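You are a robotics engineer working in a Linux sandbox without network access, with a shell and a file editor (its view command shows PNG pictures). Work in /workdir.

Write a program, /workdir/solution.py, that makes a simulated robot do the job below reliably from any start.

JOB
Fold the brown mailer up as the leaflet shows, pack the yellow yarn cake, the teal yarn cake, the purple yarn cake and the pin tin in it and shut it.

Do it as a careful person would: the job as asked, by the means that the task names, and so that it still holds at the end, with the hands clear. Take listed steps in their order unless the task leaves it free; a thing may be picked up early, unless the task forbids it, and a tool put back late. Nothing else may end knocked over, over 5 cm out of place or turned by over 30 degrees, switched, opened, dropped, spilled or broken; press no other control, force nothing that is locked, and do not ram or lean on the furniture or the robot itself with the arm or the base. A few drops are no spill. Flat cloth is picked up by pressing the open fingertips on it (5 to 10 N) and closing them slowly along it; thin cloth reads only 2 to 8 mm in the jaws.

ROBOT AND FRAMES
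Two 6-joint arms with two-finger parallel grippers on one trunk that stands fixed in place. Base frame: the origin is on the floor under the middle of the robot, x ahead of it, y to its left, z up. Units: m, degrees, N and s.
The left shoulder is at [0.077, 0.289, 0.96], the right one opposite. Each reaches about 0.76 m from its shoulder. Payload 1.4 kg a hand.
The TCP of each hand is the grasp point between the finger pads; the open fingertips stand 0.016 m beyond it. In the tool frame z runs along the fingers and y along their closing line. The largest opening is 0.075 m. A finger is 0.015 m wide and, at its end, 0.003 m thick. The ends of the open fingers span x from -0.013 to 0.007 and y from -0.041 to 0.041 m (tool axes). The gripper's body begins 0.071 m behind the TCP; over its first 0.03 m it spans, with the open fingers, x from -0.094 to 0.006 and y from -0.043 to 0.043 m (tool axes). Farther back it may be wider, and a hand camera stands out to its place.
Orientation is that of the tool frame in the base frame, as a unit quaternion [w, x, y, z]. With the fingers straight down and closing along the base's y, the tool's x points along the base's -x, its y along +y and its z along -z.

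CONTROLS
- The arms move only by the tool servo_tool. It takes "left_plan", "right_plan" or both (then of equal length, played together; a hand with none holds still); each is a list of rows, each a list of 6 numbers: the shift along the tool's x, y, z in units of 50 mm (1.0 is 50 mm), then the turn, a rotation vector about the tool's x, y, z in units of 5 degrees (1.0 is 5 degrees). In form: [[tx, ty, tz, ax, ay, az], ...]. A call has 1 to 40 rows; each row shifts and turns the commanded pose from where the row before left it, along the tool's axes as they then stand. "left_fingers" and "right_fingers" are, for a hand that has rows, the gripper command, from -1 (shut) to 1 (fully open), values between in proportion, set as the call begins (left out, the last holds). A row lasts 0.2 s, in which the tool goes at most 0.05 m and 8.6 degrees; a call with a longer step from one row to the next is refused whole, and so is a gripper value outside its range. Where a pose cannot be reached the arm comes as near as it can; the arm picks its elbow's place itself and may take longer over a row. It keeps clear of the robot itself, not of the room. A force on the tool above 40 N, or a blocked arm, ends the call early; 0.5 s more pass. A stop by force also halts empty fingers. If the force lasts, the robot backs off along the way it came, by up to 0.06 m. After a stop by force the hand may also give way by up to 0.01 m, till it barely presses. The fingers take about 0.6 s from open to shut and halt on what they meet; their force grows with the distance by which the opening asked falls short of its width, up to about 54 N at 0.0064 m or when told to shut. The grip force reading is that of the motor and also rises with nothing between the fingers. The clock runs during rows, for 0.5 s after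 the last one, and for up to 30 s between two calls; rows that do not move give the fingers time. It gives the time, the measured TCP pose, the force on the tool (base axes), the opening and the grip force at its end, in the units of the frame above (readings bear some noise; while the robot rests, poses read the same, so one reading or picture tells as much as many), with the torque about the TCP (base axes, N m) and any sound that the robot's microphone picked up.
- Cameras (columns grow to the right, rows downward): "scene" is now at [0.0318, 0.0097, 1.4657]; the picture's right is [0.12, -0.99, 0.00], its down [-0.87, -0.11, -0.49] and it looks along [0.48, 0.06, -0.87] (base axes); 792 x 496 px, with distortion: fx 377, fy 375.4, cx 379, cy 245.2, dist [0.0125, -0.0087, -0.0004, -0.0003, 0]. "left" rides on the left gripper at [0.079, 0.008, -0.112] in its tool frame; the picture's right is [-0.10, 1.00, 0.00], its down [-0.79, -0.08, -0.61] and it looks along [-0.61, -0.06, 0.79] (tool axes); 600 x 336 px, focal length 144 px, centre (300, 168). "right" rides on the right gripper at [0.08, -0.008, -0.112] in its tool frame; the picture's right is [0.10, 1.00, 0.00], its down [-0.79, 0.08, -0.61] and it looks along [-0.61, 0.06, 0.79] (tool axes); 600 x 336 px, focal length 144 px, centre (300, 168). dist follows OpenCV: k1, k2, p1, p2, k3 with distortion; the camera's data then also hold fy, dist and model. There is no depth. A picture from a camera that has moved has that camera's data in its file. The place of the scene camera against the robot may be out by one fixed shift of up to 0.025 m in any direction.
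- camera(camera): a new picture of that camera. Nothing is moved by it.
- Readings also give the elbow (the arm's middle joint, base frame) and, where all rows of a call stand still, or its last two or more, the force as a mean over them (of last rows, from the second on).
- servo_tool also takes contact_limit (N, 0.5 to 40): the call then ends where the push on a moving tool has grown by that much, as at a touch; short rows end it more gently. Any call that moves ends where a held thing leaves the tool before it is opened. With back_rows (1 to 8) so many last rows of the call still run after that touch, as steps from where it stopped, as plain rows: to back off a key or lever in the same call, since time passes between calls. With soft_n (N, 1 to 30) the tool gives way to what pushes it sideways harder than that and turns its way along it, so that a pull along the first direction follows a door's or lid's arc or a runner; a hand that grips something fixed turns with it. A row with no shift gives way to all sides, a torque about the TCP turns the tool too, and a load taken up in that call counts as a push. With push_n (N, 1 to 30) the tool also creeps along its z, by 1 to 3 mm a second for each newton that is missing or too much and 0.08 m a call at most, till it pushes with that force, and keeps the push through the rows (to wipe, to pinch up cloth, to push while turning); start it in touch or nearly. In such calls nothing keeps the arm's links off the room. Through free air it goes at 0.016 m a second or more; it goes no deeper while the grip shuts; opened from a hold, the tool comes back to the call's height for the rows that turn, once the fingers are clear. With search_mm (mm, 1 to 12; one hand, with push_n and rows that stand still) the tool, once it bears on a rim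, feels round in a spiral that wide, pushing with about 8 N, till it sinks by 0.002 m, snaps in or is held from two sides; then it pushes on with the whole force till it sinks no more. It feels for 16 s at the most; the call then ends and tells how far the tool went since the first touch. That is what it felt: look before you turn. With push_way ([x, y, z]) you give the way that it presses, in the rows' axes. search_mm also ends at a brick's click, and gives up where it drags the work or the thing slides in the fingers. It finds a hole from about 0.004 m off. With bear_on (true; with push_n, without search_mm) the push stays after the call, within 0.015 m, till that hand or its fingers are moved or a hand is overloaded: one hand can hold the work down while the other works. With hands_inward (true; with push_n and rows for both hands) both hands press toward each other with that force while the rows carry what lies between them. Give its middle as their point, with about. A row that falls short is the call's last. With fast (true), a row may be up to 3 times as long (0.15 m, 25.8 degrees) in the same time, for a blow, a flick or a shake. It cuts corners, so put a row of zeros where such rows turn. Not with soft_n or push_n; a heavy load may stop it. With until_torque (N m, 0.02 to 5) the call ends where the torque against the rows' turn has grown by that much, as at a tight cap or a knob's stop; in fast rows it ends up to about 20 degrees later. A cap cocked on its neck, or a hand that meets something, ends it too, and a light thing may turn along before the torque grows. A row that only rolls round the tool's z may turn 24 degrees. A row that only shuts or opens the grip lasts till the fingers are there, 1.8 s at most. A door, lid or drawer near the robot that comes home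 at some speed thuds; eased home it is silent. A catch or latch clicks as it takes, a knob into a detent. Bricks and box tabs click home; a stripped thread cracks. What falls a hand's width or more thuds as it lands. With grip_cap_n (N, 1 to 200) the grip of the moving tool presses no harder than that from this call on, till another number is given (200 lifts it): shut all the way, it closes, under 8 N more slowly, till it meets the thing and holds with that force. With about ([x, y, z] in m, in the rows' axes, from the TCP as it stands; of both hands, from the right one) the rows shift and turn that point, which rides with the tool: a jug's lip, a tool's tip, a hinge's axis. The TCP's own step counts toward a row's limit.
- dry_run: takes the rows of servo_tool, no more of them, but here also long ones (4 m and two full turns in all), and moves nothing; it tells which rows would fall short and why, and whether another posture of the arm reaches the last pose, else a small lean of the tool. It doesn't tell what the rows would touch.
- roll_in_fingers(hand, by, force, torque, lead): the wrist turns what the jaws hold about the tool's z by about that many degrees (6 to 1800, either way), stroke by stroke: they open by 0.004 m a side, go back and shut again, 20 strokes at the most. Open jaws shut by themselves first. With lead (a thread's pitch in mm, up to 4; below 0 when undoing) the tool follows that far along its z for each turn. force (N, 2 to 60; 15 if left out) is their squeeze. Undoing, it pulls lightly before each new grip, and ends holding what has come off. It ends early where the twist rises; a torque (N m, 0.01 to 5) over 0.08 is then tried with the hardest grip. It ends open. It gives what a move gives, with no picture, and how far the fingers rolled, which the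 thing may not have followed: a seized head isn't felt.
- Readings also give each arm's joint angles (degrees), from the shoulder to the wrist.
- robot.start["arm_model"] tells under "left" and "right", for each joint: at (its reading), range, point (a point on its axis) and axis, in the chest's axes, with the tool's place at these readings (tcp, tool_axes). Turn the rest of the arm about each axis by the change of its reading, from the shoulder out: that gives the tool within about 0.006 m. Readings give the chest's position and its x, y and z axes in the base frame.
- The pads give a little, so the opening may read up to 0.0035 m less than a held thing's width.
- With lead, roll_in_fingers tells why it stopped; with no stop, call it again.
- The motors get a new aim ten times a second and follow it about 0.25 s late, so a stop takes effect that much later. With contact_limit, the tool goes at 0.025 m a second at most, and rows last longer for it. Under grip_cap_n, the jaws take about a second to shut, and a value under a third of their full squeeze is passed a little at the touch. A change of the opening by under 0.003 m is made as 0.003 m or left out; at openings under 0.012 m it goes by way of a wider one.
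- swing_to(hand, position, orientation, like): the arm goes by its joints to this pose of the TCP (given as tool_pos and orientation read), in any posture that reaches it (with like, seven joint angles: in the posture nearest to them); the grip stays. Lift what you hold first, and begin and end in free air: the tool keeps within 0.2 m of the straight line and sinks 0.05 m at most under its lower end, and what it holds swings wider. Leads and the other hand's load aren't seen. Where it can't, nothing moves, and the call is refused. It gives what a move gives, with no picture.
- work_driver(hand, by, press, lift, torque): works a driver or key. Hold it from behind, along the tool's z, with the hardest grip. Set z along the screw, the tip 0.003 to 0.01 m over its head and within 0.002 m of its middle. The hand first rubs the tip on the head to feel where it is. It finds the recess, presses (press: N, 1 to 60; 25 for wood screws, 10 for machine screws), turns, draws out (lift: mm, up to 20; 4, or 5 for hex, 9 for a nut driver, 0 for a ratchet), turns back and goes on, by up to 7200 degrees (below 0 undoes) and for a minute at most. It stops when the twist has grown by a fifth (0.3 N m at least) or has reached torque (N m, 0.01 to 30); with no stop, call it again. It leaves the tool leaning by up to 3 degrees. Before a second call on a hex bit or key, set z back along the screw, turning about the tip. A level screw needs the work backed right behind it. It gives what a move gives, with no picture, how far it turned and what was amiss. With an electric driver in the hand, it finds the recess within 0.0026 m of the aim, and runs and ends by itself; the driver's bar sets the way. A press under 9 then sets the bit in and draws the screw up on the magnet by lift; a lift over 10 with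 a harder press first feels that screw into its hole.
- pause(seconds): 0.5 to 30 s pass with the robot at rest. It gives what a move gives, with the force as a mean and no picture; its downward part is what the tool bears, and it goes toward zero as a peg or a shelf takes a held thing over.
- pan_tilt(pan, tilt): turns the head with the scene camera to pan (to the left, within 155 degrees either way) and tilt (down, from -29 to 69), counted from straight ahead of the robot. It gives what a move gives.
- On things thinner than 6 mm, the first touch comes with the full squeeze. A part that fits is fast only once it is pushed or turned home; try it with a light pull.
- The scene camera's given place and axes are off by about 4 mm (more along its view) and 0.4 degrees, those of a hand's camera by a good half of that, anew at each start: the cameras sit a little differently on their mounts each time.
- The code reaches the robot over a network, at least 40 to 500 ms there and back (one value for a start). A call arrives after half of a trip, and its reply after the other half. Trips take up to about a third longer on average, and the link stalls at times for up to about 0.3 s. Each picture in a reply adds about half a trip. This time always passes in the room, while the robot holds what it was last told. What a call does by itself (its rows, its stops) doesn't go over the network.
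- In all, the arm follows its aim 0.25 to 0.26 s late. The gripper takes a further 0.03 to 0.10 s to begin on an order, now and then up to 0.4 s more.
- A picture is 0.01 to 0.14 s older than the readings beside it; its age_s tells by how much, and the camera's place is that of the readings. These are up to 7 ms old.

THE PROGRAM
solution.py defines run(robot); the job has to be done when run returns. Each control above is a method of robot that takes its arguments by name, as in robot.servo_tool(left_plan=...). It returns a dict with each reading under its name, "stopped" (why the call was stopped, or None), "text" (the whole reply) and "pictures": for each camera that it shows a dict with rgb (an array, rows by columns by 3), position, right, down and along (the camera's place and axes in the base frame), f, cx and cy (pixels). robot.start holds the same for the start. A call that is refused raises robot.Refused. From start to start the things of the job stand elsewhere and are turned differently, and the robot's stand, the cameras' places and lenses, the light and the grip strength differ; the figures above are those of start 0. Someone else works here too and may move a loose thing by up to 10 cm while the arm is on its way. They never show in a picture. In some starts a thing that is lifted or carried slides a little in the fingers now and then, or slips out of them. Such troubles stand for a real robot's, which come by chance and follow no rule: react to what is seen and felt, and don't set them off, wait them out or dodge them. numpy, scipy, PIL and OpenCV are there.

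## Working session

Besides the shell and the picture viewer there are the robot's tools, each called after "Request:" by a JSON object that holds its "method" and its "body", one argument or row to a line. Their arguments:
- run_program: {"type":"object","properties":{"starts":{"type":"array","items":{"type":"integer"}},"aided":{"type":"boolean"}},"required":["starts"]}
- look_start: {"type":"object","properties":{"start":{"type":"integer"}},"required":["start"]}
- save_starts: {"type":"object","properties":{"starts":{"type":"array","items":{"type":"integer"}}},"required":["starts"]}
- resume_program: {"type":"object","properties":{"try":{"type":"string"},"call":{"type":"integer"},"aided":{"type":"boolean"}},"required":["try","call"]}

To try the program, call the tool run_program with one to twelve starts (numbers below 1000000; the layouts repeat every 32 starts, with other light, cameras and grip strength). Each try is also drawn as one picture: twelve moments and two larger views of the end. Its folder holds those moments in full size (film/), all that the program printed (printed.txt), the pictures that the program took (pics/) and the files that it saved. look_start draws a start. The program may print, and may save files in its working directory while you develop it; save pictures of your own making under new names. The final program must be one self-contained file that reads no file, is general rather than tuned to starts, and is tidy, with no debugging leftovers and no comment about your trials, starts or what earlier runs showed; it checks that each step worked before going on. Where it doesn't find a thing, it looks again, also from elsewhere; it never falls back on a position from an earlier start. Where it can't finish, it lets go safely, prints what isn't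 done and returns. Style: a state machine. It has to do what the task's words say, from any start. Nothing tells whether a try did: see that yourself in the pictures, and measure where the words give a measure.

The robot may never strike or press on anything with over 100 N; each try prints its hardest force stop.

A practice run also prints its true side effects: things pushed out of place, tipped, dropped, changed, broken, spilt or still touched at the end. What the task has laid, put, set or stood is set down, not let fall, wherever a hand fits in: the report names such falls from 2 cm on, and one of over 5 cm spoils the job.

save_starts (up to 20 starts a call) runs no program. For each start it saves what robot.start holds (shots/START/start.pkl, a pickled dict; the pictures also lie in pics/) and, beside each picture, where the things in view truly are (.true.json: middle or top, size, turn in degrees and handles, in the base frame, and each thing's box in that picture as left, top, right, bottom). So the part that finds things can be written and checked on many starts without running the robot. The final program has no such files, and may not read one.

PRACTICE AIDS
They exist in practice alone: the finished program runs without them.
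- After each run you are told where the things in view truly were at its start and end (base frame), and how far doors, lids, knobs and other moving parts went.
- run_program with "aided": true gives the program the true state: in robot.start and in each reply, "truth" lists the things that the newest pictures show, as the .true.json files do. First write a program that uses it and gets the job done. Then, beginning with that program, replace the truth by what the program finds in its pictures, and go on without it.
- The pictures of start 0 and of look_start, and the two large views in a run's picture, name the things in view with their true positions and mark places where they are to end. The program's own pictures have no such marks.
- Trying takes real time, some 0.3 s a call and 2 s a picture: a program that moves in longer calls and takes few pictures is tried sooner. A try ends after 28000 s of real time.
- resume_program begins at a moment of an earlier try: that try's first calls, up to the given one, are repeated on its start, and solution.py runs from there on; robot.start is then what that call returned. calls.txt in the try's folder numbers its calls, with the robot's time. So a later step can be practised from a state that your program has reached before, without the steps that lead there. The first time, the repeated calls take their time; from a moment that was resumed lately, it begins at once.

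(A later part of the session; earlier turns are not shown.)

Request:
{"method": "resume_program", "body": {
  "try": "runs/027_start12",
  "call": 104,
  "aided": true
}}

```text
start 12: the program ran to its end; ended at 488 s after 118 calls; force stops 0; side effects: none; picture: runs/034_start12/film.png
truly, at the start (base frame, m): brown mailer middle [0.384, -0.015, 0.721], turned -78.0 degrees; yellow yarn cake middle [0.503, -0.303, 0.734], turned 29.0 degrees; brown mailer inside top [0.388, -0.015, 0.723], turned -78.0 degrees; teal yarn cake middle [0.309, -0.266, 0.734], turned -35.0 degrees; purple yarn cake middle [0.41, 0.251, 0.734], turned -152.0 degrees; pin tin middle [0.492, 0.182, 0.73], turned 15.0 degrees; brown mailer right front ear middle [0.33, -0.147, 0.721], turned to -0.0 degrees (shut 90.0, open 0.0); brown mailer right wall top middle [0.415, -0.167, 0.721], turned to 0.0 degrees (shut 90.0, open 0.0); brown mailer right inner wall middle [0.421, -0.196, 0.721], turned to 0.0 degrees (shut 90.0, open 0.0); brown mailer right outer wall middle [0.409, -0.138, 0.721], turned to -0.0 degrees (shut 90.0, open 0.0); brown mailer right back ear middle [0.485, -0.116, 0.721], turned to 0.0 degrees (shut 90.0, open 0.0); brown mailer front wall middle [0.305, -0.031, 0.721], turned to 0.0 degrees (shut 90.0, open 0.0); brown mailer back wall middle [0.463, 0.001, 0.721], turned to -0.0 degrees (shut 90.0, open 0.0); brown mailer right lid wing middle [0.562, -0.087, 0.721], turned to 0.0 degrees (shut 90.0, open 0.0); brown mailer lid middle [0.54, 0.016, 0.721], turned to -0.0 degrees (shut 90.0, open 0.0); brown mailer left front ear middle [0.283, 0.085, 0.721], turned to -0.0 degrees (shut 90.0, open 0.0)
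truly, at the end (base frame, m): brown mailer middle [0.393, -0.02, 0.721], turned -89.0 degrees; yellow yarn cake middle [0.47, -0.289, 0.734], turned 30.0 degrees; brown mailer inside top [0.397, -0.02, 0.723], turned -89.0 degrees; teal yarn cake middle [0.284, -0.328, 0.734], turned -35.0 degrees; purple yarn cake middle [0.301, 0.33, 0.734], turned -152.0 degrees; pin tin middle [0.401, 0.39, 0.73], turned 14.0 degrees; brown mailer right outer wall middle [0.396, -0.145, 0.722], turned to 0.1 degrees (shut 90.0, open 0.0); brown mailer right lid wing middle [0.482, -0.123, 0.823], turned to 17.5 degrees (shut 90.0, open 0.0); brown mailer right back ear middle [0.459, -0.137, 0.745], turned to -1.3 degrees (shut 90.0, open 0.0); brown mailer left front ear middle [0.311, 0.096, 0.722], turned to 0.0 degrees (shut 90.0, open 0.0); brown mailer right wall top middle [0.397, -0.175, 0.722], turned to -0.6 degrees (shut 90.0, open 0.0); brown mailer back wall middle [0.456, -0.019, 0.746], turned to 69.5 degrees (shut 90.0, open 0.0); brown mailer right front ear middle [0.317, -0.141, 0.722], turned to 0.0 degrees (shut 90.0, open 0.0); brown mailer lid middle [0.484, -0.018, 0.82], turned to -0.6 degrees (shut 90.0, open 0.0); brown mailer right inner wall middle [0.398, -0.204, 0.728], turned to 14.3 degrees (shut 90.0, open 0.0); brown mailer left inner wall middle [0.389, 0.163, 0.728], turned to 15.7 degrees (shut 90.0, open 0.0)
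truly, parts that move: brown mailer right front ear turns from 90 (shut) to 0 (open) degrees: -0 at the start, -0 to -0 on the way, 0 at the end; brown mailer right wall top turns from 90 (shut) to 0 (open) degrees: 0 at the start, -0.6 to 0.4 on the way, -0.6 at the end; brown mailer right inner wall turns from 90 (shut) to 0 (open) degrees: 0 at the start, -0.1 to 38.6 on the way, 14.3 at the end; brown mailer right outer wall turns from 90 (shut) to 0 (open) degrees: -0 at the start, -0.1 to 0.1 on the way, 0.1 at the end; brown mailer right back ear turns from 90 (shut) to 0 (open) degrees: 0 at the start, -13.8 to 0.1 on the way, -1.3 at the end; brown mailer front wall turns from 90 (shut) to 0 (open) degrees: 0 at the start, 0 to 0.1 on the way, 0 at the end; brown mailer back wall turns from 90 (shut) to 0 (open) degrees: -0 at the start, -0.1 to 139 on the way, 69.5 at the end; brown mailer right lid wing turns from 90 (shut) to 0 (open) degrees: 0 at the start, 0 to 39 on the way, 17.5 at the end
 ![194] None ["right hand out of reach, approached as far as the arm can: row 1 (row 1: the arm would meet the robot's body; short by 0.017 m and 7.0 degrees)"]
[195] rightfront box[393. -20.   1.] z1 t0 back:78 lid:-1 Li:16 Lbe:-1
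  lag -16.3 [-0.6 -0.8  1. ]
[201] rightback box[393. -20.   1.] z1 t0 back:70 Lbe:-1 Rr:-1 Ri:14 Rw:18
[204] right box[393. -20.   1.] z1 t0 Li:16 Rr:-1 Ri:14 Rbe:-1 Rw:18
   ![208] None ["left hand out of reach, approached as far as the arm can: row 11 (row 11: the arm would meet the robot's body; short by 0.021 m and 3.0 degrees)"]
   ![209] None ["left hand out of reach, approached as far as the arm can: row 1 (row 1: the arm would meet the robot's body; short by 0.034 m and 2.0 degrees)"]
   ![210] None ["left hand out of reach, approached as far as the arm can: row 1 (row 1: the arm would meet the robot's body; short by 0.01 m and 7.0 degrees)"]
  lag 2.6 [-0.2  1.3  3. ]
   ![211] None ["left hand out of reach, approached as far as the arm can: row 1 (row 1: the arm would meet the robot's body; short by 0.011 m and 8.0 degrees)"]
   ![212] None ["left hand out of reach, approached as far as the arm can: row 1 (row 1: the arm would meet the robot's body; short by 0.018 m and 7.0 degrees)"]
[213] leftfront box[393. -20.   1.] z1 t0 back:70 Li:16 Rr:-1 Ri:14 Rbe:-1 Rw:18
   ![214] None ["left hand out of reach, approached as far as the arm can: row 1 (row 1: the arm would meet the robot's body; short by 0.009 m and 5.0 degrees)"]
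   ![215] None ["left hand out of reach, approached as far as the arm can: row 1 (row 1: the arm would meet the robot's body; short by 0.012 m and 8.0 degrees)"]
   ![216] None ["left hand out of reach, approached as far as the arm can: row 1 (row 1: the arm would meet the robot's body; short by 0.015 m and 8.0 degrees)"]
  lag 162.1 [ 0.4  0.3 -1.4]
   ![217] None ["left hand out of reach, approached as far as the arm can: row 1 (row 1: the arm would meet the robot's body; short by 0.012 m and 8.0 degrees)"]
   ![218] None ["left hand out of reach, approached as far as the arm can: row 1 (row 1: the arm would meet the robot's body; short by 0.01 m and 8.0 degrees)"]
[219] leftback box[393. -20.   1.] z1 t0 back:70 Li:16 Rr:-1 Ri:14 Rbe:-1 Rw:18
   ![221] None ["left hand out of reach, approached as far as the arm can: row 1 (row 1: the arm would meet the robot's body; short by 0.009 m and 8.0 degrees)"]
[222] left box[393. -20.   1.] z1 t0 back:70 lid:-1 Li:16 Rr:-1 Ri:14 Rbe:-1 Rw:18
END call 222
```

```bash
cd /workdir; cat runs/034_start12/printed.txt | cut -c1-220; ls; wc -l src/* dev/*.py
```

```text
l [41.2 -5.4 -1.6] [ 0.7 -0.1 -3.4] r [24.3  0.  -1.9] [ 2.6  0.1 -4.5] 
l [32.2 -5.7 -2.5] [-2.7 -0.2 -4.4] r [17.7  0.7 -2.2] [-0.   0.5 -5.4] 
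l [24.7 -5.5 -2.6] [-1.8  0.1 -4.8] r [10.1  0.8 -2.7] [-0.2 -0.  -5.3] 
l [18.2 -5.  -3. ] [-0.9  0.3 -6.1] r [ 2.8  1.  -3.1] [ 0.6 -0.3 -5.8] 
[113] A box[402. -21.   3.] z2 t0 
0.0
[122] pried box[398. -21.   2.] z2 t0 
l [-12.2  -0.3  -3. ] [-4.2 -0.8 -7.6] r [-9.2 -1.8 -2.5] [-4.6 -0.2 -7.8] 
l [-12.7   0.1  -2.1] [-1.7 -0.2 -6.2] r [-11.2  -2.   -2.1] [-2.7 -0.5 -6.4] 
l [-10.2   1.2  -2.2] [-0.4 -0.1 -6.5] r [-7.5 -1.5 -2.1] [-1.6 -0.5 -6. ] 
l [-9.1  1.5 -2.4] [ 0.2  0.1 -7.2] r [-3.8 -0.8 -2.1] [-1.  -0.4 -6.6] 
[131] B box[390. -22.   1.] z2 t0 
39.199999999999996
45.1
46.199999999999996
[158] pried box[391. -21.   1.] z2 t0 Li:16 Rr:-1 Ri:14
  lag 9.192291886672173 [-2.7  3.4  0.2]
  lag -3.4 [-5.7  0.1 -4.7]
[174] back box[392. -20.   1.] z1 t0 Li:16 Rr:-1 Ri:14 Rbe:-1 Rw:18
  lag -6.3 [ 1.7 -0.4 -2.2]
[186] front box[393. -20.   1.] z1 t0 Li:16 Rr:-1 Ri:14 Rbe:-1 Rw:18
   ![190] None ["right hand out of reach, approached as far as the arm can: row 10 (row 10: the arm would meet the robot's body; short by 0.012 m and 2.0 degrees)"]
   ![191] None ["right hand out of reach, approached as far as the arm can: row 1 (row 1: the arm would meet the robot's body; short by 0.035 m and 2.0 degrees)"]
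   ![192] None ["right hand out of reach, approached as far as the arm can: row 1 (row 1: the arm would meet the robot's body; short by 0.01 m and 7.0 degrees)"]
  lag -4.2 [-0.5 -1.8  3.9]
   ![193] None ["right hand out of reach, approached as far as the arm can: row 1 (row 1: the arm would meet the robot's body; short by 0.01 m and 7.0 degrees)"]
   ![194] None ["right hand out of reach, approached as far as the arm can: row 1 (row 1: the arm would meet the robot's body; short by 0.017 m and 7.0 degrees)"]
[195] rightfront box[393. -20.   1.] z1 t0 back:78 lid:-1 Li:16 Lbe:-1
  lag -16.3 [-0.6 -0.8  1. ]
[201] rightback box[393. -20.   1.] z1 t0 back:70 Lbe:-1 Rr:-1 Ri:14 Rw:18
[204] right box[393. -20.   1.] z1 t0 Li:16 Rr:-1 Ri:14 Rbe:-1 Rw:18
   ![208] None ["left hand out of reach, approached as far as the arm can: row 11 (row 11: the arm would meet the robot's body; short by 0.021 m and 3.0 degrees)"]
   ![209] None ["left hand out of reach, approached as far as the arm can: row 1 (row 1: the arm would meet the robot's body; short by 0.034 m and 2.0 degrees)"]
   ![210] None ["left hand out of reach, approached as far as the arm can: row 1 (row 1: the arm would meet the robot's body; short by 0.01 m and 7.0 degrees)"]
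  lag 2.6 [-0.2  1.3  3. ]
   ![211] None ["left hand out of reach, approached as far as the arm can: row 1 (row 1: the arm would meet the robot's body; short by 0.011 m and 8.0 degrees)"]
   ![212] None ["left hand out of reach, approached as far as the arm can: row 1 (row 1: the arm would meet the robot's body; short by 0.018 m and 7.0 degrees)"]
[213] leftfront box[393. -20.   1.] z1 t0 back:70 Li:16 Rr:-1 Ri:14 Rbe:-1 Rw:18
   ![214] None ["left hand out of reach, approached as far as the arm can: row 1 (row 1: the arm would meet the robot's body; short by 0.009 m and 5.0 degrees)"]
   ![215] None ["left hand out of reach, approached as far as the arm can: row 1 (row 1: the arm would meet the robot's body; short by 0.012 m and 8.0 degrees)"]
   ![216] None ["left hand out of reach, approached as far as the arm can: row 1 (row 1: the arm would meet the robot's body; short by 0.015 m and 8.0 degrees)"]
  lag 162.1 [ 0.4  0.3 -1.4]
   ![217] None ["left hand out of reach, approached as far as the arm can: row 1 (row 1: the arm would meet the robot's body; short by 0.012 m and 8.0 degrees)"]
   ![218] None ["left hand out of reach, approached as far as the arm can: row 1 (row 1: the arm would meet the robot's body; short by 0.01 m and 8.0 degrees)"]
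[219] leftback box[393. -20.   1.] z1 t0 back:70 Li:16 Rr:-1 Ri:14 Rbe:-1 Rw:18
   ![221] None ["left hand out of reach, approached as far as the arm can: row 1 (row 1: the arm would meet the robot's body; short by 0.009 m and 8.0 degrees)"]
[222] left box[393. -20.   1.] z1 t0 back:70 lid:-1 Li:16 Rr:-1 Ri:14 Rbe:-1 Rw:18
END call 222
dev
pics
runs
shots
solution.py
src
start0
  172 src/a_base.py
  241 src/b_vision.py
  149 src/c_motion.py
   86 src/d_hands.py
   47 src/e_table.py
  125 src/f_fold.py
   71 dev/ck.py
  107 dev/dv.py
   15 dev/geo.py
   15 dev/k0.py
  108 dev/lib.py
  141 dev/model.py
   22 dev/mont.py
   18 dev/rect.py
   15 dev/t1.py
   23 dev/t2.py
   21 dev/t3.py
   40 dev/t4.py
   14 dev/t5.py
   43 dev/t6.py
   12 dev/t7.py
 1485 total
```

```bash
cd /workdir; cat src/a_base.py src/c_motion.py
```

```text
"""Fold the brown mailer as its leaflet shows, pack three yarn cakes and the pin tin, shut it.

Lengths are in millimetres and angles in degrees unless a name says otherwise.  The box frame
has its origin on the table under the middle of the mailer's floor, x towards the lid, y to the left.
"""
import cv2
import numpy as np
from scipy.spatial.transform import Rotation

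HANDS = ("left", "right")
SIDE = {"left": 1, "right": -1}
RAD = np.pi / 180
DOWN = np.diag([-1.0, 1.0, -1.0])


class Failure(Exception):
    """A step did not work and could not be made good."""


# ---------------------------------------------------------------- geometry

def vec(*values):
    return np.array(values, float)


def unit(v):
    return np.asarray(v, float) / np.linalg.norm(v)


def turn(rotvec):
    """Rotation matrix of a rotation vector in degrees."""
    return cv2.Rodrigues(np.asarray(rotvec, float) * RAD)[0]


def rotvec(matrix):
    return Rotation.from_matrix(matrix).as_rotvec() / RAD


def rx(angle):
    return turn((angle, 0, 0))


def ry(angle):
    return turn((0, angle, 0))


def rz(angle):
    return turn((0, 0, angle))


def wrap(angle):
    return (angle + 180) % 360 - 180


def blend(a, b, share):
    """The pose that lies this share of the way from pose a to pose b."""
    return a[0] + (b[0] - a[0]) * share, a[1] @ turn(rotvec(a[1].T @ b[1]) * share)


# ---------------------------------------------------------------- arm kinematics

JOINT_POINTS = vec((60, 300, 960), (80, 300, 960), (80, 300, 1224), (325, 300, 1284),
                   (399, 300, 1323.5), (434.3, 300, 1284), (565.3, 300, 1240))
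JOINT_ZERO = vec(0, 0, 90, 0, 90, 0)
JOINT_LOW = vec(-145, -85, 30, -84, 8, -114)
JOINT_HIGH = vec(170, 115, 172, 84, 172, 114)
JOINT_AXES = {s: vec((0, 0, -s), (0, 1, 0), (0, 1, 0), (0, 1, 0), (0, 0, s), (-s, 0, 0)) for s in (1, -1)}
LINK_WAYS = np.array([unit(JOINT_POINTS[j + 1] - JOINT_POINTS[j]) for j in (1, 2, 3)])
EXACT_ARM = np.zeros(15)
TIP = vec(0, 0, 16)  # the end of the shut fingers in the tool frame


def chain(hand, joints, errors=EXACT_ARM):
    """Tool place, tool axes, joint places and joint axes.

    errors holds the joints' offsets (6), the mount's shift and turn (6) and the links' stretch (3).
    """
    points = JOINT_POINTS.copy()
    points[2:5] += np.cumsum(LINK_WAYS * errors[12:15, None], axis=0)
    points[5:] += points[4] - JOINT_POINTS[4]
    points[:, 1] *= SIDE[hand]
    axes = JOINT_AXES[SIDE[hand]]
    angles = joints + errors[:6] - JOINT_ZERO
    frame = turn(errors[9:12])
    shift = points[0] - frame @ points[0] + errors[6:9]
    places, ways = np.empty((6, 3)), np.empty((6, 3))
    for j in range(6):
        places[j], ways[j] = frame @ points[j] + shift, frame @ axes[j]
        frame = frame @ turn(axes[j] * angles[j])
        shift = places[j] - frame @ points[j]
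    return frame @ points[6] + shift, frame @ vec((0, 0, 1), (0, 1, 0), (-1, 0, 0)), places, ways


def jacobian(point, places, ways):
    """Shift (mm) and turn (degrees) of a point on the tool for a degree of each joint."""
    return np.vstack([np.cross(ways, point - places).T * RAD, ways.T])


def solve_arm(hand, pose, seed=None, errors=EXACT_ARM):
    """Joint angles for a pose of the fingertips, and by how much they miss it (the place counts most)."""
    place, axes = pose
    if seed is None:
        bearing = np.arctan2(SIDE[hand] * place[1] - 300, place[0] - 60) / RAD
        seed = vec(-bearing, 45, 90, 45, 90, 0)
    joints, weight = seed.copy(), vec(1, 1, 1, 0.7, 0.7, 0.7)
    for _ in range(40):
        at, frame, places, ways = chain(hand, joints, errors)
        at = at + frame @ TIP
        miss = np.r_[place - at, rotvec(axes @ frame.T)] * weight
        slope = jacobian(at, places, ways) * weight[:, None]
        pull = slope.T @ miss
        slope[:, ((joints <= JOINT_LOW) & (pull < 0)) | ((joints >= JOINT_HIGH) & (pull > 0))] = 0
        step = np.linalg.solve(slope.T @ slope + 0.002 * np.eye(6), slope.T @ miss)
        if np.abs(step).max() < 0.003:
            break
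        joints = np.clip(joints + step * min(1, 20 / np.abs(step).max()), JOINT_LOW, JOINT_HIGH)
    return joints, np.linalg.norm(miss)


# ---------------------------------------------------------------- the mailer

CARD = 3.0


def build_panels():
    """Each panel of the flat blank: its parent, its crease (point and axis) and its outline."""
    def whole(half):
        return half + [(x, -y) for x, y in half[::-1]]

    table = {
        "floor": (None, (0, 0), (0, 1), whole([(-54, 98.2), (54, 98.2)])),
        "front": ("floor", (-54, 0), (0, 1),
                  whole([(-97.5, 2), (-100, 7.5), (-106.5, 10.5), (-106.5, 95), (-54, 95)])),
        "back": ("floor", (54, 0), (0, -1), whole([(54, 95), (107, 95)])),
        "lid": ("back", (107, 0), (0, -1), whole([(107, 87.2), (211.5, 87.2)])),
        "tuck": ("lid", (211.5, 0), (0, -1), whole([(211.5, 82), (238, 82), (248, 79.3), (255.3, 72), (258, 62)])),
    }
    ear = [(57, 95), (57, 140), (61, 144), (90, 144), (102.5, 122), (105, 95)]
    tabbed = [(51.5, 158.1), (48.5, 208.5), (38, 208.5), (37, 212), (19, 212), (18, 208.5)]
    wing = [(109, 87.2), (111, 97), (120, 109), (135, 122), (155, 131), (191, 131), (205, 87.2)]
    for hand, s in SIDE.items():
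        for name, parent, crease, outline in (
                ("outer", "floor", 98.2, [(-54, 98.2), (-54, 151.3), (54, 151.3), (54, 98.2)]),
                ("rim", hand + " outer", 151.3, [(-51.5, 151.3), (-51.5, 158.1), (51.5, 158.1), (51.5, 151.3)]),
                ("inner", hand + " rim", 158.1, tabbed + [(-x, y) for x, y in tabbed[::-1]]),
                ("front ear", "front", 95, [(-x, y) for x, y in ear]),
                ("back ear", "back", 95, ear),
                ("wing", "lid", 87.2, wing)):
            table[f"{hand} {name}"] = (parent, (0, s * crease), (s, 0), [(x, s * y) for x, y in outline])
    return {name: (parent, vec(*point, CARD / 2), vec(*axis, 0), vec(*outline))
            for name, (parent, point, axis, outline) in table.items()}


PANELS = build_panels()
CREASES = [name for name in PANELS if name != "floor"]


def panel_frames(angles):
    """For each panel, the turn and shift that take it from the flat blank to its folded place."""
    frames = {"floor": (np.eye(3), np.zeros(3))}
    for name in CREASES:
        parent, point, axis, _ = PANELS[name]
        frame, shift = frames[parent]
        fold = frame @ turn(axis * angles.get(name, 0))
        frames[name] = fold, shift + frame @ point - fold @ point
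    return frames


def on_panel(angles, name, x, y, z=CARD / 2):
    """Where a point of the flat blank lies in the box frame when the creases stand at these angles."""
    frame, shift = panel_frames(angles)[name]
    return frame @ vec(x, y, z) + shift


# ---------------------------------------------------------------- moving the arms

DEAD_BAND = vec(0.42, 1.5, 0.85, 0.75, 0.9, 0.85)      # how far each joint rests behind its command
BACKLASH = vec(0.2, 0.06, 0.02, 0.07, 0.1, 0.06)       # how far each link rests behind its motor
STIFFNESS = vec(80, 80, 80, 10, 10, 10) * 1000 * RAD   # N mm for a degree


def matrix_of(quaternion):
    return Rotation.from_quat(np.roll(quaternion, -1)).as_matrix()


def wrench(push=()):
    return np.r_[push, np.zeros(6)][:6]


class Rig:
    """The robot, driven in true coordinates: it makes up for the arms' errors and their joints' friction."""

    def __init__(self, robot):
        self.robot = robot
        self.belief = Belief()
        self.reading = robot.start
        self.command = {hand: self.read_joints(hand) for hand in HANDS}
        self.way = {hand: np.zeros(6) for hand in HANDS}
        self.strain = {hand: np.zeros(6) for hand in HANDS}
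        self.goal = {hand: None for hand in HANDS}
        self.push = {hand: np.zeros(6) for hand in HANDS}

    def read_tool(self, hand):
        return np.array(self.reading[hand + "_tool_pos"]) * 1000, matrix_of(self.reading[hand + "_orientation"])

    def read_joints(self, hand):
        """The joint readings, sharpened with the finer reading of the tool's place."""
        joints = np.delete(np.array(self.reading[hand + "_joint angles"], float), 2)
        at, _, places, ways = chain(hand, joints)
        slope = jacobian(at, places, ways)[:3]
        return joints + slope.T @ np.linalg.solve(slope @ slope.T + 8 * np.eye(3), self.read_tool(hand)[0] - at)

    def joints(self, hand):
        return self.read_joints(hand) - BACKLASH * self.way[hand]

    def tip(self, hand):
        """The true pose of the point midway between the fingers' ends."""
        place, axes = chain(hand, self.joints(hand), self.belief[hand])[:2]
        return place + axes @ TIP, axes

    def width(self, hand):
        return self.reading[hand + "_width"] * 1000

    def force(self, hand):
        return np.array(self.reading[hand + "_ft_force"])

    def solve(self, hand, pose, seed=None):
        return solve_arm(hand, pose, seed, self.belief[hand])

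    def view(self, name):
        view = View(name, self.robot.camera(camera=name)["pictures"][name])
        if name in HANDS:
            view.read_tool, view.joints = self.read_tool(name), self.joints(name)
        return view

    def send(self, commands, openings=None, **options):
        """Play rows of commanded joint angles, as many for each hand."""
        count = len(next(iter(commands.values())))
        poses = {hand: [chain(hand, q)[:2] for q in [self.command[hand], *rows]] for hand, rows in commands.items()}
        plans, reached = {hand: [] for hand in commands}, {hand: [] for hand in commands}
        for i in range(count):
            parts = max(int(np.ceil(max(np.linalg.norm(p[i + 1][0] - p[i][0]) / 45,
                                        np.linalg.norm(rotvec(p[i][1].T @ p[i + 1][1])) / 8, 1))) for p in poses.values())
            for hand, p in poses.items():
                between = [blend(p[i], p[i + 1], k / parts) for k in range(parts + 1)]
                for a, b in zip(between, between[1:]):
                    plans[hand].append(np.r_[a[1].T @ (b[0] - a[0]) / 50, rotvec(a[1].T @ b[1]) / 5].tolist())
        fingers = {hand + "_fingers": float(np.clip(width / 37.5 - 1, -1, 1)) for hand, width in (openings or {}).items()}
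        for first in range(0, len(next(iter(plans.values()))), 40):
            rows = {hand + "_plan": plan[first:first + 40] for hand, plan in plans.items()}
            self.reading = self.robot.servo_tool(**rows, **fingers, **options)
            if self.reading["stopped"] or "out of reach" in self.reading["text"]:
                for hand in commands:
                    self.command[hand] = self.read_joints(hand)
                return False
        for hand, rows in commands.items():
            self.command[hand] = rows[-1]
        return True

    def lead(self, hand, aims):
        """Commands under which the joints, for all their friction, follow the aims and push as asked."""
        now, way, before, rows = self.joints(hand), self.way[hand], self.strain[hand], []
        for *pose, push in aims:
            joints, miss = self.solve(hand, pose, now)
            if miss > 7:
                raise Failure(f"the {hand} hand cannot reach {np.round(pose[0])}")
            _, _, places, ways = chain(hand, joints)
            strain = jacobian(pose[0], places, ways).T @ (push / vec(RAD, RAD, RAD, 1, 1, 1)) / STIFFNESS
            way = np.clip(way + (joints - now + strain - before) / 0.2, -1, 1)
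            rows.append(joints + (BACKLASH + DEAD_BAND) * way + strain)
            now, before = joints, strain
        self.way[hand], self.strain[hand] = way, before
        return rows

    def move(self, paths, openings=None, step=12.0, hold=2, least=1, **options):
        """Take the fingertips through aims (as many for each hand), at most step mm to a row.

        An aim is a place, tool axes and, if the hand is to push there, a force or a wrench.
        """
        aims = {}
        for hand, path in paths.items():
            aims[hand] = [(*(self.goal[hand] or self.tip(hand)), self.push[hand])]
            aims[hand] += [(*aim[:2], wrench(*aim[2:])) for aim in (path if isinstance(path, list) else [path])]
        rows = {hand: [] for hand in aims}
        for pairs in zip(*(zip(path, path[1:]) for path in aims.values())):
            parts = int(np.ceil(max(max(np.linalg.norm(b[0] - a[0]) / step, least,
                                        np.linalg.norm(rotvec(a[1].T @ b[1])) / min(7, step / 2.5)) for a, b in pairs)))
            for hand, (a, b) in zip(aims, pairs):
                rows[hand] += [(*blend(a, b, k), a[2] + (b[2] - a[2]) * k) for k in np.arange(1, parts + 1) / parts]
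        commands = {hand: self.lead(hand, rows[hand]) for hand in aims}
        for hand in aims:
            commands[hand] += commands[hand][-1:] * hold
            self.goal[hand], self.push[hand] = rows[hand][-1][:2], rows[hand][-1][2]
        return self.send(commands, openings, **options)

    def load(self, hand):
        """The force with which the fingertips push, from how far the joints have given way."""
        _, _, places, ways = chain(hand, self.joints(hand))
        slope = jacobian(self.tip(hand)[0], places, ways)[:3].T / RAD / (STIFFNESS * DEAD_BAND)[:, None]
        strain = (self.command[hand] - self.read_joints(hand)) / DEAD_BAND - 0.7 * self.way[hand]
        return np.linalg.lstsq(slope, strain, rcond=None)[0]

    def settle(self, hands, tolerance=1.0, tries=4):
        """Nudge the joints until the fingertips are on their goals."""
        for _ in range(tries):
            commands = {}
            for hand in hands:
                place, axes = self.tip(hand)
                miss = np.r_[self.goal[hand][0] - place, rotvec(self.goal[hand][1] @ axes.T)]
                if np.linalg.norm(miss[:3]) < tolerance:
                    continue
                slope = jacobian(place, *chain(hand, self.joints(hand))[2:]) * vec(1, 1, 1, .3, .3, .3)[:, None]
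                miss[3:] *= 0.3
                step = np.linalg.solve(slope.T @ slope + 0.02 * np.eye(6), slope.T @ miss)
                way = np.clip(self.way[hand] + step / 0.1, -1, 1)
                command = self.command[hand] + step + (DEAD_BAND + BACKLASH) * (way - self.way[hand]) * 0.9
                commands[hand], self.way[hand] = [command] * 2, way
            if not commands:
                return True
            self.send(commands)
        return False
```

```bash
cd /workdir; cat src/d_hands.py src/e_table.py src/f_fold.py
```

```text
# ---------------------------------------------------------------- handling card

UP = vec(0, 0, 1)


def stance(hand, lean=0, toward=0, heading=0):
    """Tool axes in the box frame.

    The hand leans towards the robot (toward = 0) or its own side (90).  The fingers close from left
    to right (heading = 0) or from front to back (90, their broad side turned to the other hand).
    """
    mirror = np.diag([1.0, -SIDE[hand], 1.0])
    return mirror @ rz(toward) @ ry(-lean) @ rz(heading - toward) @ mirror @ DOWN


def sided(hand, x, y, z):
    """A point or direction in the box frame, its y counted towards the hand's own side."""
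    return vec(x, SIDE[hand] * y, z)


def touching(point, normal, axes, opening=0, finger=None):
    """The pose in which a fingertip just touches a surface at this point.

    Of open fingers it is the one that lies in the direction given as finger.
    """
    x, y, _ = axes.T @ normal
    if finger is None:
        return point + normal * (6.5 * abs(x) + 3 * abs(y)), axes
    closing = axes[:, 1] * np.sign(axes[:, 1] @ finger)
    return point + normal * (6.5 * abs(x) + 1.5 * abs(y)) - closing * (opening / 2 + 1.5), axes


def placed(rig, aims):
    """Aims in the box frame, turned into the base frame."""
    origin, frame = rig.belief.box()
    return [(origin + frame @ place, frame @ axes, (wrench(*push).reshape(2, 3) @ frame.T).ravel())
            for place, axes, *push in (aims if isinstance(aims, list) else [aims])]


def work(rig, hand, aims, opening=None, **options):
    """Move one hand through aims given in the box frame."""
    return rig.move({hand: placed(rig, aims)}, None if opening is None else {hand: opening}, **options)


def spring(stiffness, angle, rest=0):
    """The torque (N mm) with which a crease resists at this angle: it yields beyond some ten degrees."""
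    return stiffness * max(0, min(angle - rest, 0.42 * angle + 6))


def above(pose, height):
    return pose[0] + UP * height, pose[1]


def hold_down(rig, hand, x, y, axes, force=18):
    """Pin the card to the table with the shut fingertips."""
    pose = touching(sided(hand, x, y, CARD), UP, axes)
    work(rig, hand, above(pose, 25), 0, step=30)
    work(rig, hand, above(pose, 1), step=8, hold=1)
    work(rig, hand, (*pose, -force * UP), least=4)
    return pose


def pry(rig, hand, crease, outward, length, axes, tilt=35):
    """Raise a flat flap a little: one finger pins the card behind its crease, the other levers its edge up."""
    hinge, span = np.cross(outward, UP), length + 7
    corner = UP * 6.5 * abs(axes[2, 0])
    closing = axes[:, 1] * np.sign(axes[:, 1] @ outward)

    def aim(behind, height, angle, opening, force=0, share=0):
        lever = turn(hinge * angle)
        place = crease + UP * (CARD + height) - outward * behind + lever @ (corner + closing * opening / 2)
        return place, lever @ axes, np.r_[-force * UP, np.cross(outward * span * share / 2, force * UP)]

    start, level = (72 - length) / 2 + 3, -CARD / span / RAD
    work(rig, hand, aim(start, 30, -2.4, 72), 72, step=30)
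    work(rig, hand, aim(start, 5, -2.4, 72), step=8)
    work(rig, hand, aim(start, 0, -2.4, 72, 4), step=3)
    work(rig, hand, aim(7, 0, level, span, 5), span, least=3)
    work(rig, hand, aim(7, 0, level, span, 18, 0.4), least=3, hold=0)
    work(rig, hand, aim(7, 0, level, span, 18, 0.4), 0, least=3, grip_cap_n=10)
    work(rig, hand, [aim(7, 0, 3, span, 18, 0.5), aim(7, 3 * np.sin(tilt * RAD), tilt, span, 18, 1)], step=10, hold=6)
    held = rig.width(hand)
    work(rig, hand, aim(7, 30, tilt, span), held + 4, step=10, grip_cap_n=200)
    return held


# ---------------------------------------------------------------- making room

def upright(rig, hand, places, heading=0):
    """The most upright tool axes in which the hand reaches all these places with ease."""
    for lean in range(0, 46, 5):
        axes = rz(heading) @ ry(-lean) @ DOWN
        arms = [rig.solve(hand, (place, axes)) for place in places]
        if all(miss < 1 and joints[2] > 45 for joints, miss in arms):
            return axes
    return None


def carry(rig, hand, source, target, height=10):
    axes = upright(rig, hand, [source + UP * 8, target + UP * 8, source + UP * 60, target + UP * 60])
    rig.move({hand: (source + UP * 70, axes)}, {hand: 72}, step=30)
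    rig.move({hand: (source + UP * 9, axes)}, step=10)
    rig.move({hand: (source + UP * 9, axes)}, {hand: 0}, hold=6, grip_cap_n=6)
    width = rig.width(hand)
    rig.move({hand: [(source + UP * (9 + height), axes), (target + UP * (9 + height), axes)]}, step=20)
    rig.move({hand: (target + UP * 8, axes)}, step=5)
    rig.move({hand: (target + UP * 8, axes)}, {hand: 60}, hold=3)
    rig.move({hand: (target + UP * 70, axes)}, step=20, grip_cap_n=200)
    return width


def slide(rig, grips, target):
    """Press both hands on the flat blank at these points of it, and take it to the target (x, y, yaw)."""
    start, table = rig.belief["box"].copy(), rig.belief["table"][0]
    poses = [start + (target - start) * share for share in np.linspace(0, 1, 5)]
    paths = {}
    for hand, grip in grips.items():
        places = [vec(x, y, table + CARD) + rz(yaw) @ vec(*grip, 0) for x, y, yaw in poses]
        axes = upright(rig, hand, places)
        paths[hand] = [touching(place, UP, axes) for place in places]
    press, drag = -7 * UP, dict.fromkeys(HANDS, 5.0)
    rig.move({hand: above(paths[hand][0], 40) for hand in HANDS}, dict.fromkeys(HANDS, 0), step=30)
    rig.move({hand: [above(paths[hand][0], 1), (*paths[hand][0], press)] for hand in HANDS}, step=10, least=3, hold=0)
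    for i in range(1, len(poses)):
        ways = {hand: unit(paths[hand][i][0] - paths[hand][i - 1][0]) for hand in HANDS}
        rig.move({hand: (*paths[hand][i], press + drag[hand] * ways[hand]) for hand in HANDS}, step=10, least=2, hold=0)
        for hand in HANDS:
            print(hand[0],(rig.tip(hand)[0]-rig.goal[hand][0]),rig.load(hand),end=' ')
            drag[hand] = np.clip(drag[hand] + (rig.goal[hand][0] - rig.tip(hand)[0]) @ ways[hand] / 8, 1, 12)
        print()
    rig.move({hand: [rig.tip(hand), above(rig.tip(hand), 60)] for hand in HANDS}, step=20, least=2, hold=0)


# ---------------------------------------------------------------- folding

OTHER = {"left": "right", "right": "left"}
STOP = 140        # a crease goes no farther, and from there it springs back to about square
STANDING = 84
STIFF = {"front": 3.1, "back": 3.1, "lid": 2.8, "tuck": 2.6, "outer": 1.7, "ear": 0.8, "wing": 1.6}


def bend(angles, name, angle, x, y, axes, rest=0, extra=0, opening=0, finger=None):
    """The aim at which a fingertip, on the outside of a panel at (x, y), holds its crease at this angle."""
    frame, shift = panel_frames({**angles, name: angle})[name]
    _, point, axis, _ = PANELS[name]
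    radius = np.linalg.norm(np.cross(vec(x, y, CARD / 2) - point, axis))
    force = spring(STIFF[name.split()[-1]], angle, rest) / radius + extra
    return *touching(frame @ vec(x, y, 0) + shift, -frame[:, 2], axes, opening, finger), force * frame[:, 2]


def lag(rig, hand, aim):
    """How far the fingertips stay short of an aim, along its push."""
    place, _, push = placed(rig, aim)[0]
    return (place - rig.tip(hand)[0]) @ unit(push[:3])


def crease_hard(rig, hand, aim, seconds=6):
    """Keep a crease at its stop till it has set; tells whether the fingertips really bear on it."""
    work(rig, hand, aim, least=3, hold=int(seconds * 5))
    print('  lag', round(lag(rig, hand, aim), 1), rig.load(hand))
    return abs(lag(rig, hand, aim)) < 9


def lift_off(rig, hand, distance=70):
    """Take the push off and draw the fingers back the way they point."""
    place, axes = rig.goal[hand]
    rig.move({hand: [(place, axes), (place + UP * 8, axes), (place + unit(UP - axes[:, 2]) * distance, axes)]},
             step=15, least=2, hold=0)


def park(rig, *hands):
    rig.move({hand: (vec(280, 330 * SIDE[hand], 940), DOWN) for hand in hands}, step=40)


def pry_front(rig):
    hand = "right"
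    print(pry(rig, hand, sided(hand, -54, 55, 0), vec(-1, 0, 0), 52.5, stance(hand, 0, 0, 90), 28))


def pry_flaps(rig):
    hand = "right"
    print(pry(rig, hand, sided(hand, 170, 87.2, 0), sided(hand, 0, 1, 0), 43.8, stance(hand, 25)))
    for hand in ("right", "left"):
        print(pry(rig, hand, sided(hand, 0, 158.1, 0), sided(hand, 0, 1, 0), 50.4, stance(hand)))
        park(rig, hand)


def raise_back(rig):
    hand, scoop = "right", stance("right", 62, 75, -15)

    def under(x, y, z):
        return touching(sided(hand, x, y, z), UP, scoop, 72, -UP)

    def lifted(angle, radius, y=64):
        return bend({}, "back", angle, 54 + radius, -y, ry(-min(0.5 * angle, 40)) @ scoop, opening=72, finger=-UP)

    def pushed(angle, radius=46, y=68, toward=90, extra=0):
        return bend({}, "back", angle, 54 + radius, -y, stance(hand, 52, toward, toward - 90), 50, extra)

    work(rig, hand, under(150, 165, 40), 72, step=30)
    hold_down(rig, "left", -25, 30, stance("left", 42, 0, 90))
    work(rig, hand, under(150, 143, 0.5), step=10)
    work(rig, hand, [under(150, 110, 0.5), (*under(148, 64, 1.5), sided(hand, 0, -1.5, 0))], step=6)
    work(rig, hand, [lifted(angle, radius) for angle, radius in ((10, 92), (25, 85), (40, 78), (57, 70), (75, 65),
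                                                                 (90, 62), (105, 62))], step=8, hold=10)
    print('  lag', lag(rig, hand, lifted(105, 62)), rig.load(hand))
    work(rig, hand, [lifted(75, 65), lifted(50, 70)[:2], lifted(35, 80)[:2], lifted(35, 80, 150)[:2]], step=12)
    work(rig, hand, pushed(6, 95, 160, 80), 0, step=12)
    work(rig, hand, [pushed(6, 95, toward=80), pushed(30, 65), pushed(55, 52)] +
         [pushed(angle) for angle in (75, 90, 105, 120, STOP)], step=10)
    crease_hard(rig, hand, pushed(STOP, extra=3))
    work(rig, hand, [pushed(120), pushed(100)[:2], pushed(65)[:2], pushed(55, 60, 170)[:2]], step=12)
    lift_off(rig, hand)
    lift_off(rig, "left")
    park(rig, *HANDS)


def raise_front(rig):
    hand, forward = "right", vec(1, 0, 0)
    scoop = stance(hand, 30, 0, 90)

    def under(x, z):
        return touching(sided(hand, x, 62, z), UP, scoop, 24, -forward)

    def lifted(angle, radius=43, extra=0):
        return bend({}, "front", angle, -54 - radius, -62, scoop, extra=extra, opening=24, finger=-forward)

    hold_down(rig, "left", 8, 70, stance("left", 42, 90, 90))
    work(rig, hand, under(-122, 30), 24, step=30)
    work(rig, hand, [under(-114, 0.5), under(-100, 0.5)], step=6)
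    work(rig, hand, [lifted(angle) for angle in (12, 25, 45, 65, 90, 115, STOP)], step=6)
    crease_hard(rig, hand, lifted(STOP, extra=3))
    work(rig, hand, [lifted(120), lifted(100)[:2], lifted(72)[:2]], step=12)
    lift_off(rig, hand)
    lift_off(rig, "left")
    park(rig, *HANDS)


EAR_STANCES = {"front": (vec(32, 35, 0), vec(35, 90, 90)), "back": (vec(50, 60, 125), vec(46, 50, 95))}


def fold_ear(rig, hand, wall):
    first, last = EAR_STANCES[wall]
    walls = {"front": STANDING, "back": STANDING}

    def pushed(angle, extra=0, reach=37):
        axes = stance(hand, *first + (last - first) * max(angle, 0) / STOP)
        x = 83 if wall == "back" else -80
        return bend(walls, f"{hand} {wall} ear", angle, x, SIDE[hand] * (95 + reach), axes, extra=extra)

    start = pushed(-25)
    work(rig, hand, [(start[0] - start[1][:, 2] * 50, start[1]), start], 0, step=25)
    work(rig, hand, [pushed(angle) for angle in (0, 30, 60, 90, 115, STOP)], step=8)
    crease_hard(rig, hand, pushed(STOP, 2))
    work(rig, hand, [pushed(110)[:2], pushed(70)[:2]], step=12)
    lift_off(rig, hand)
```

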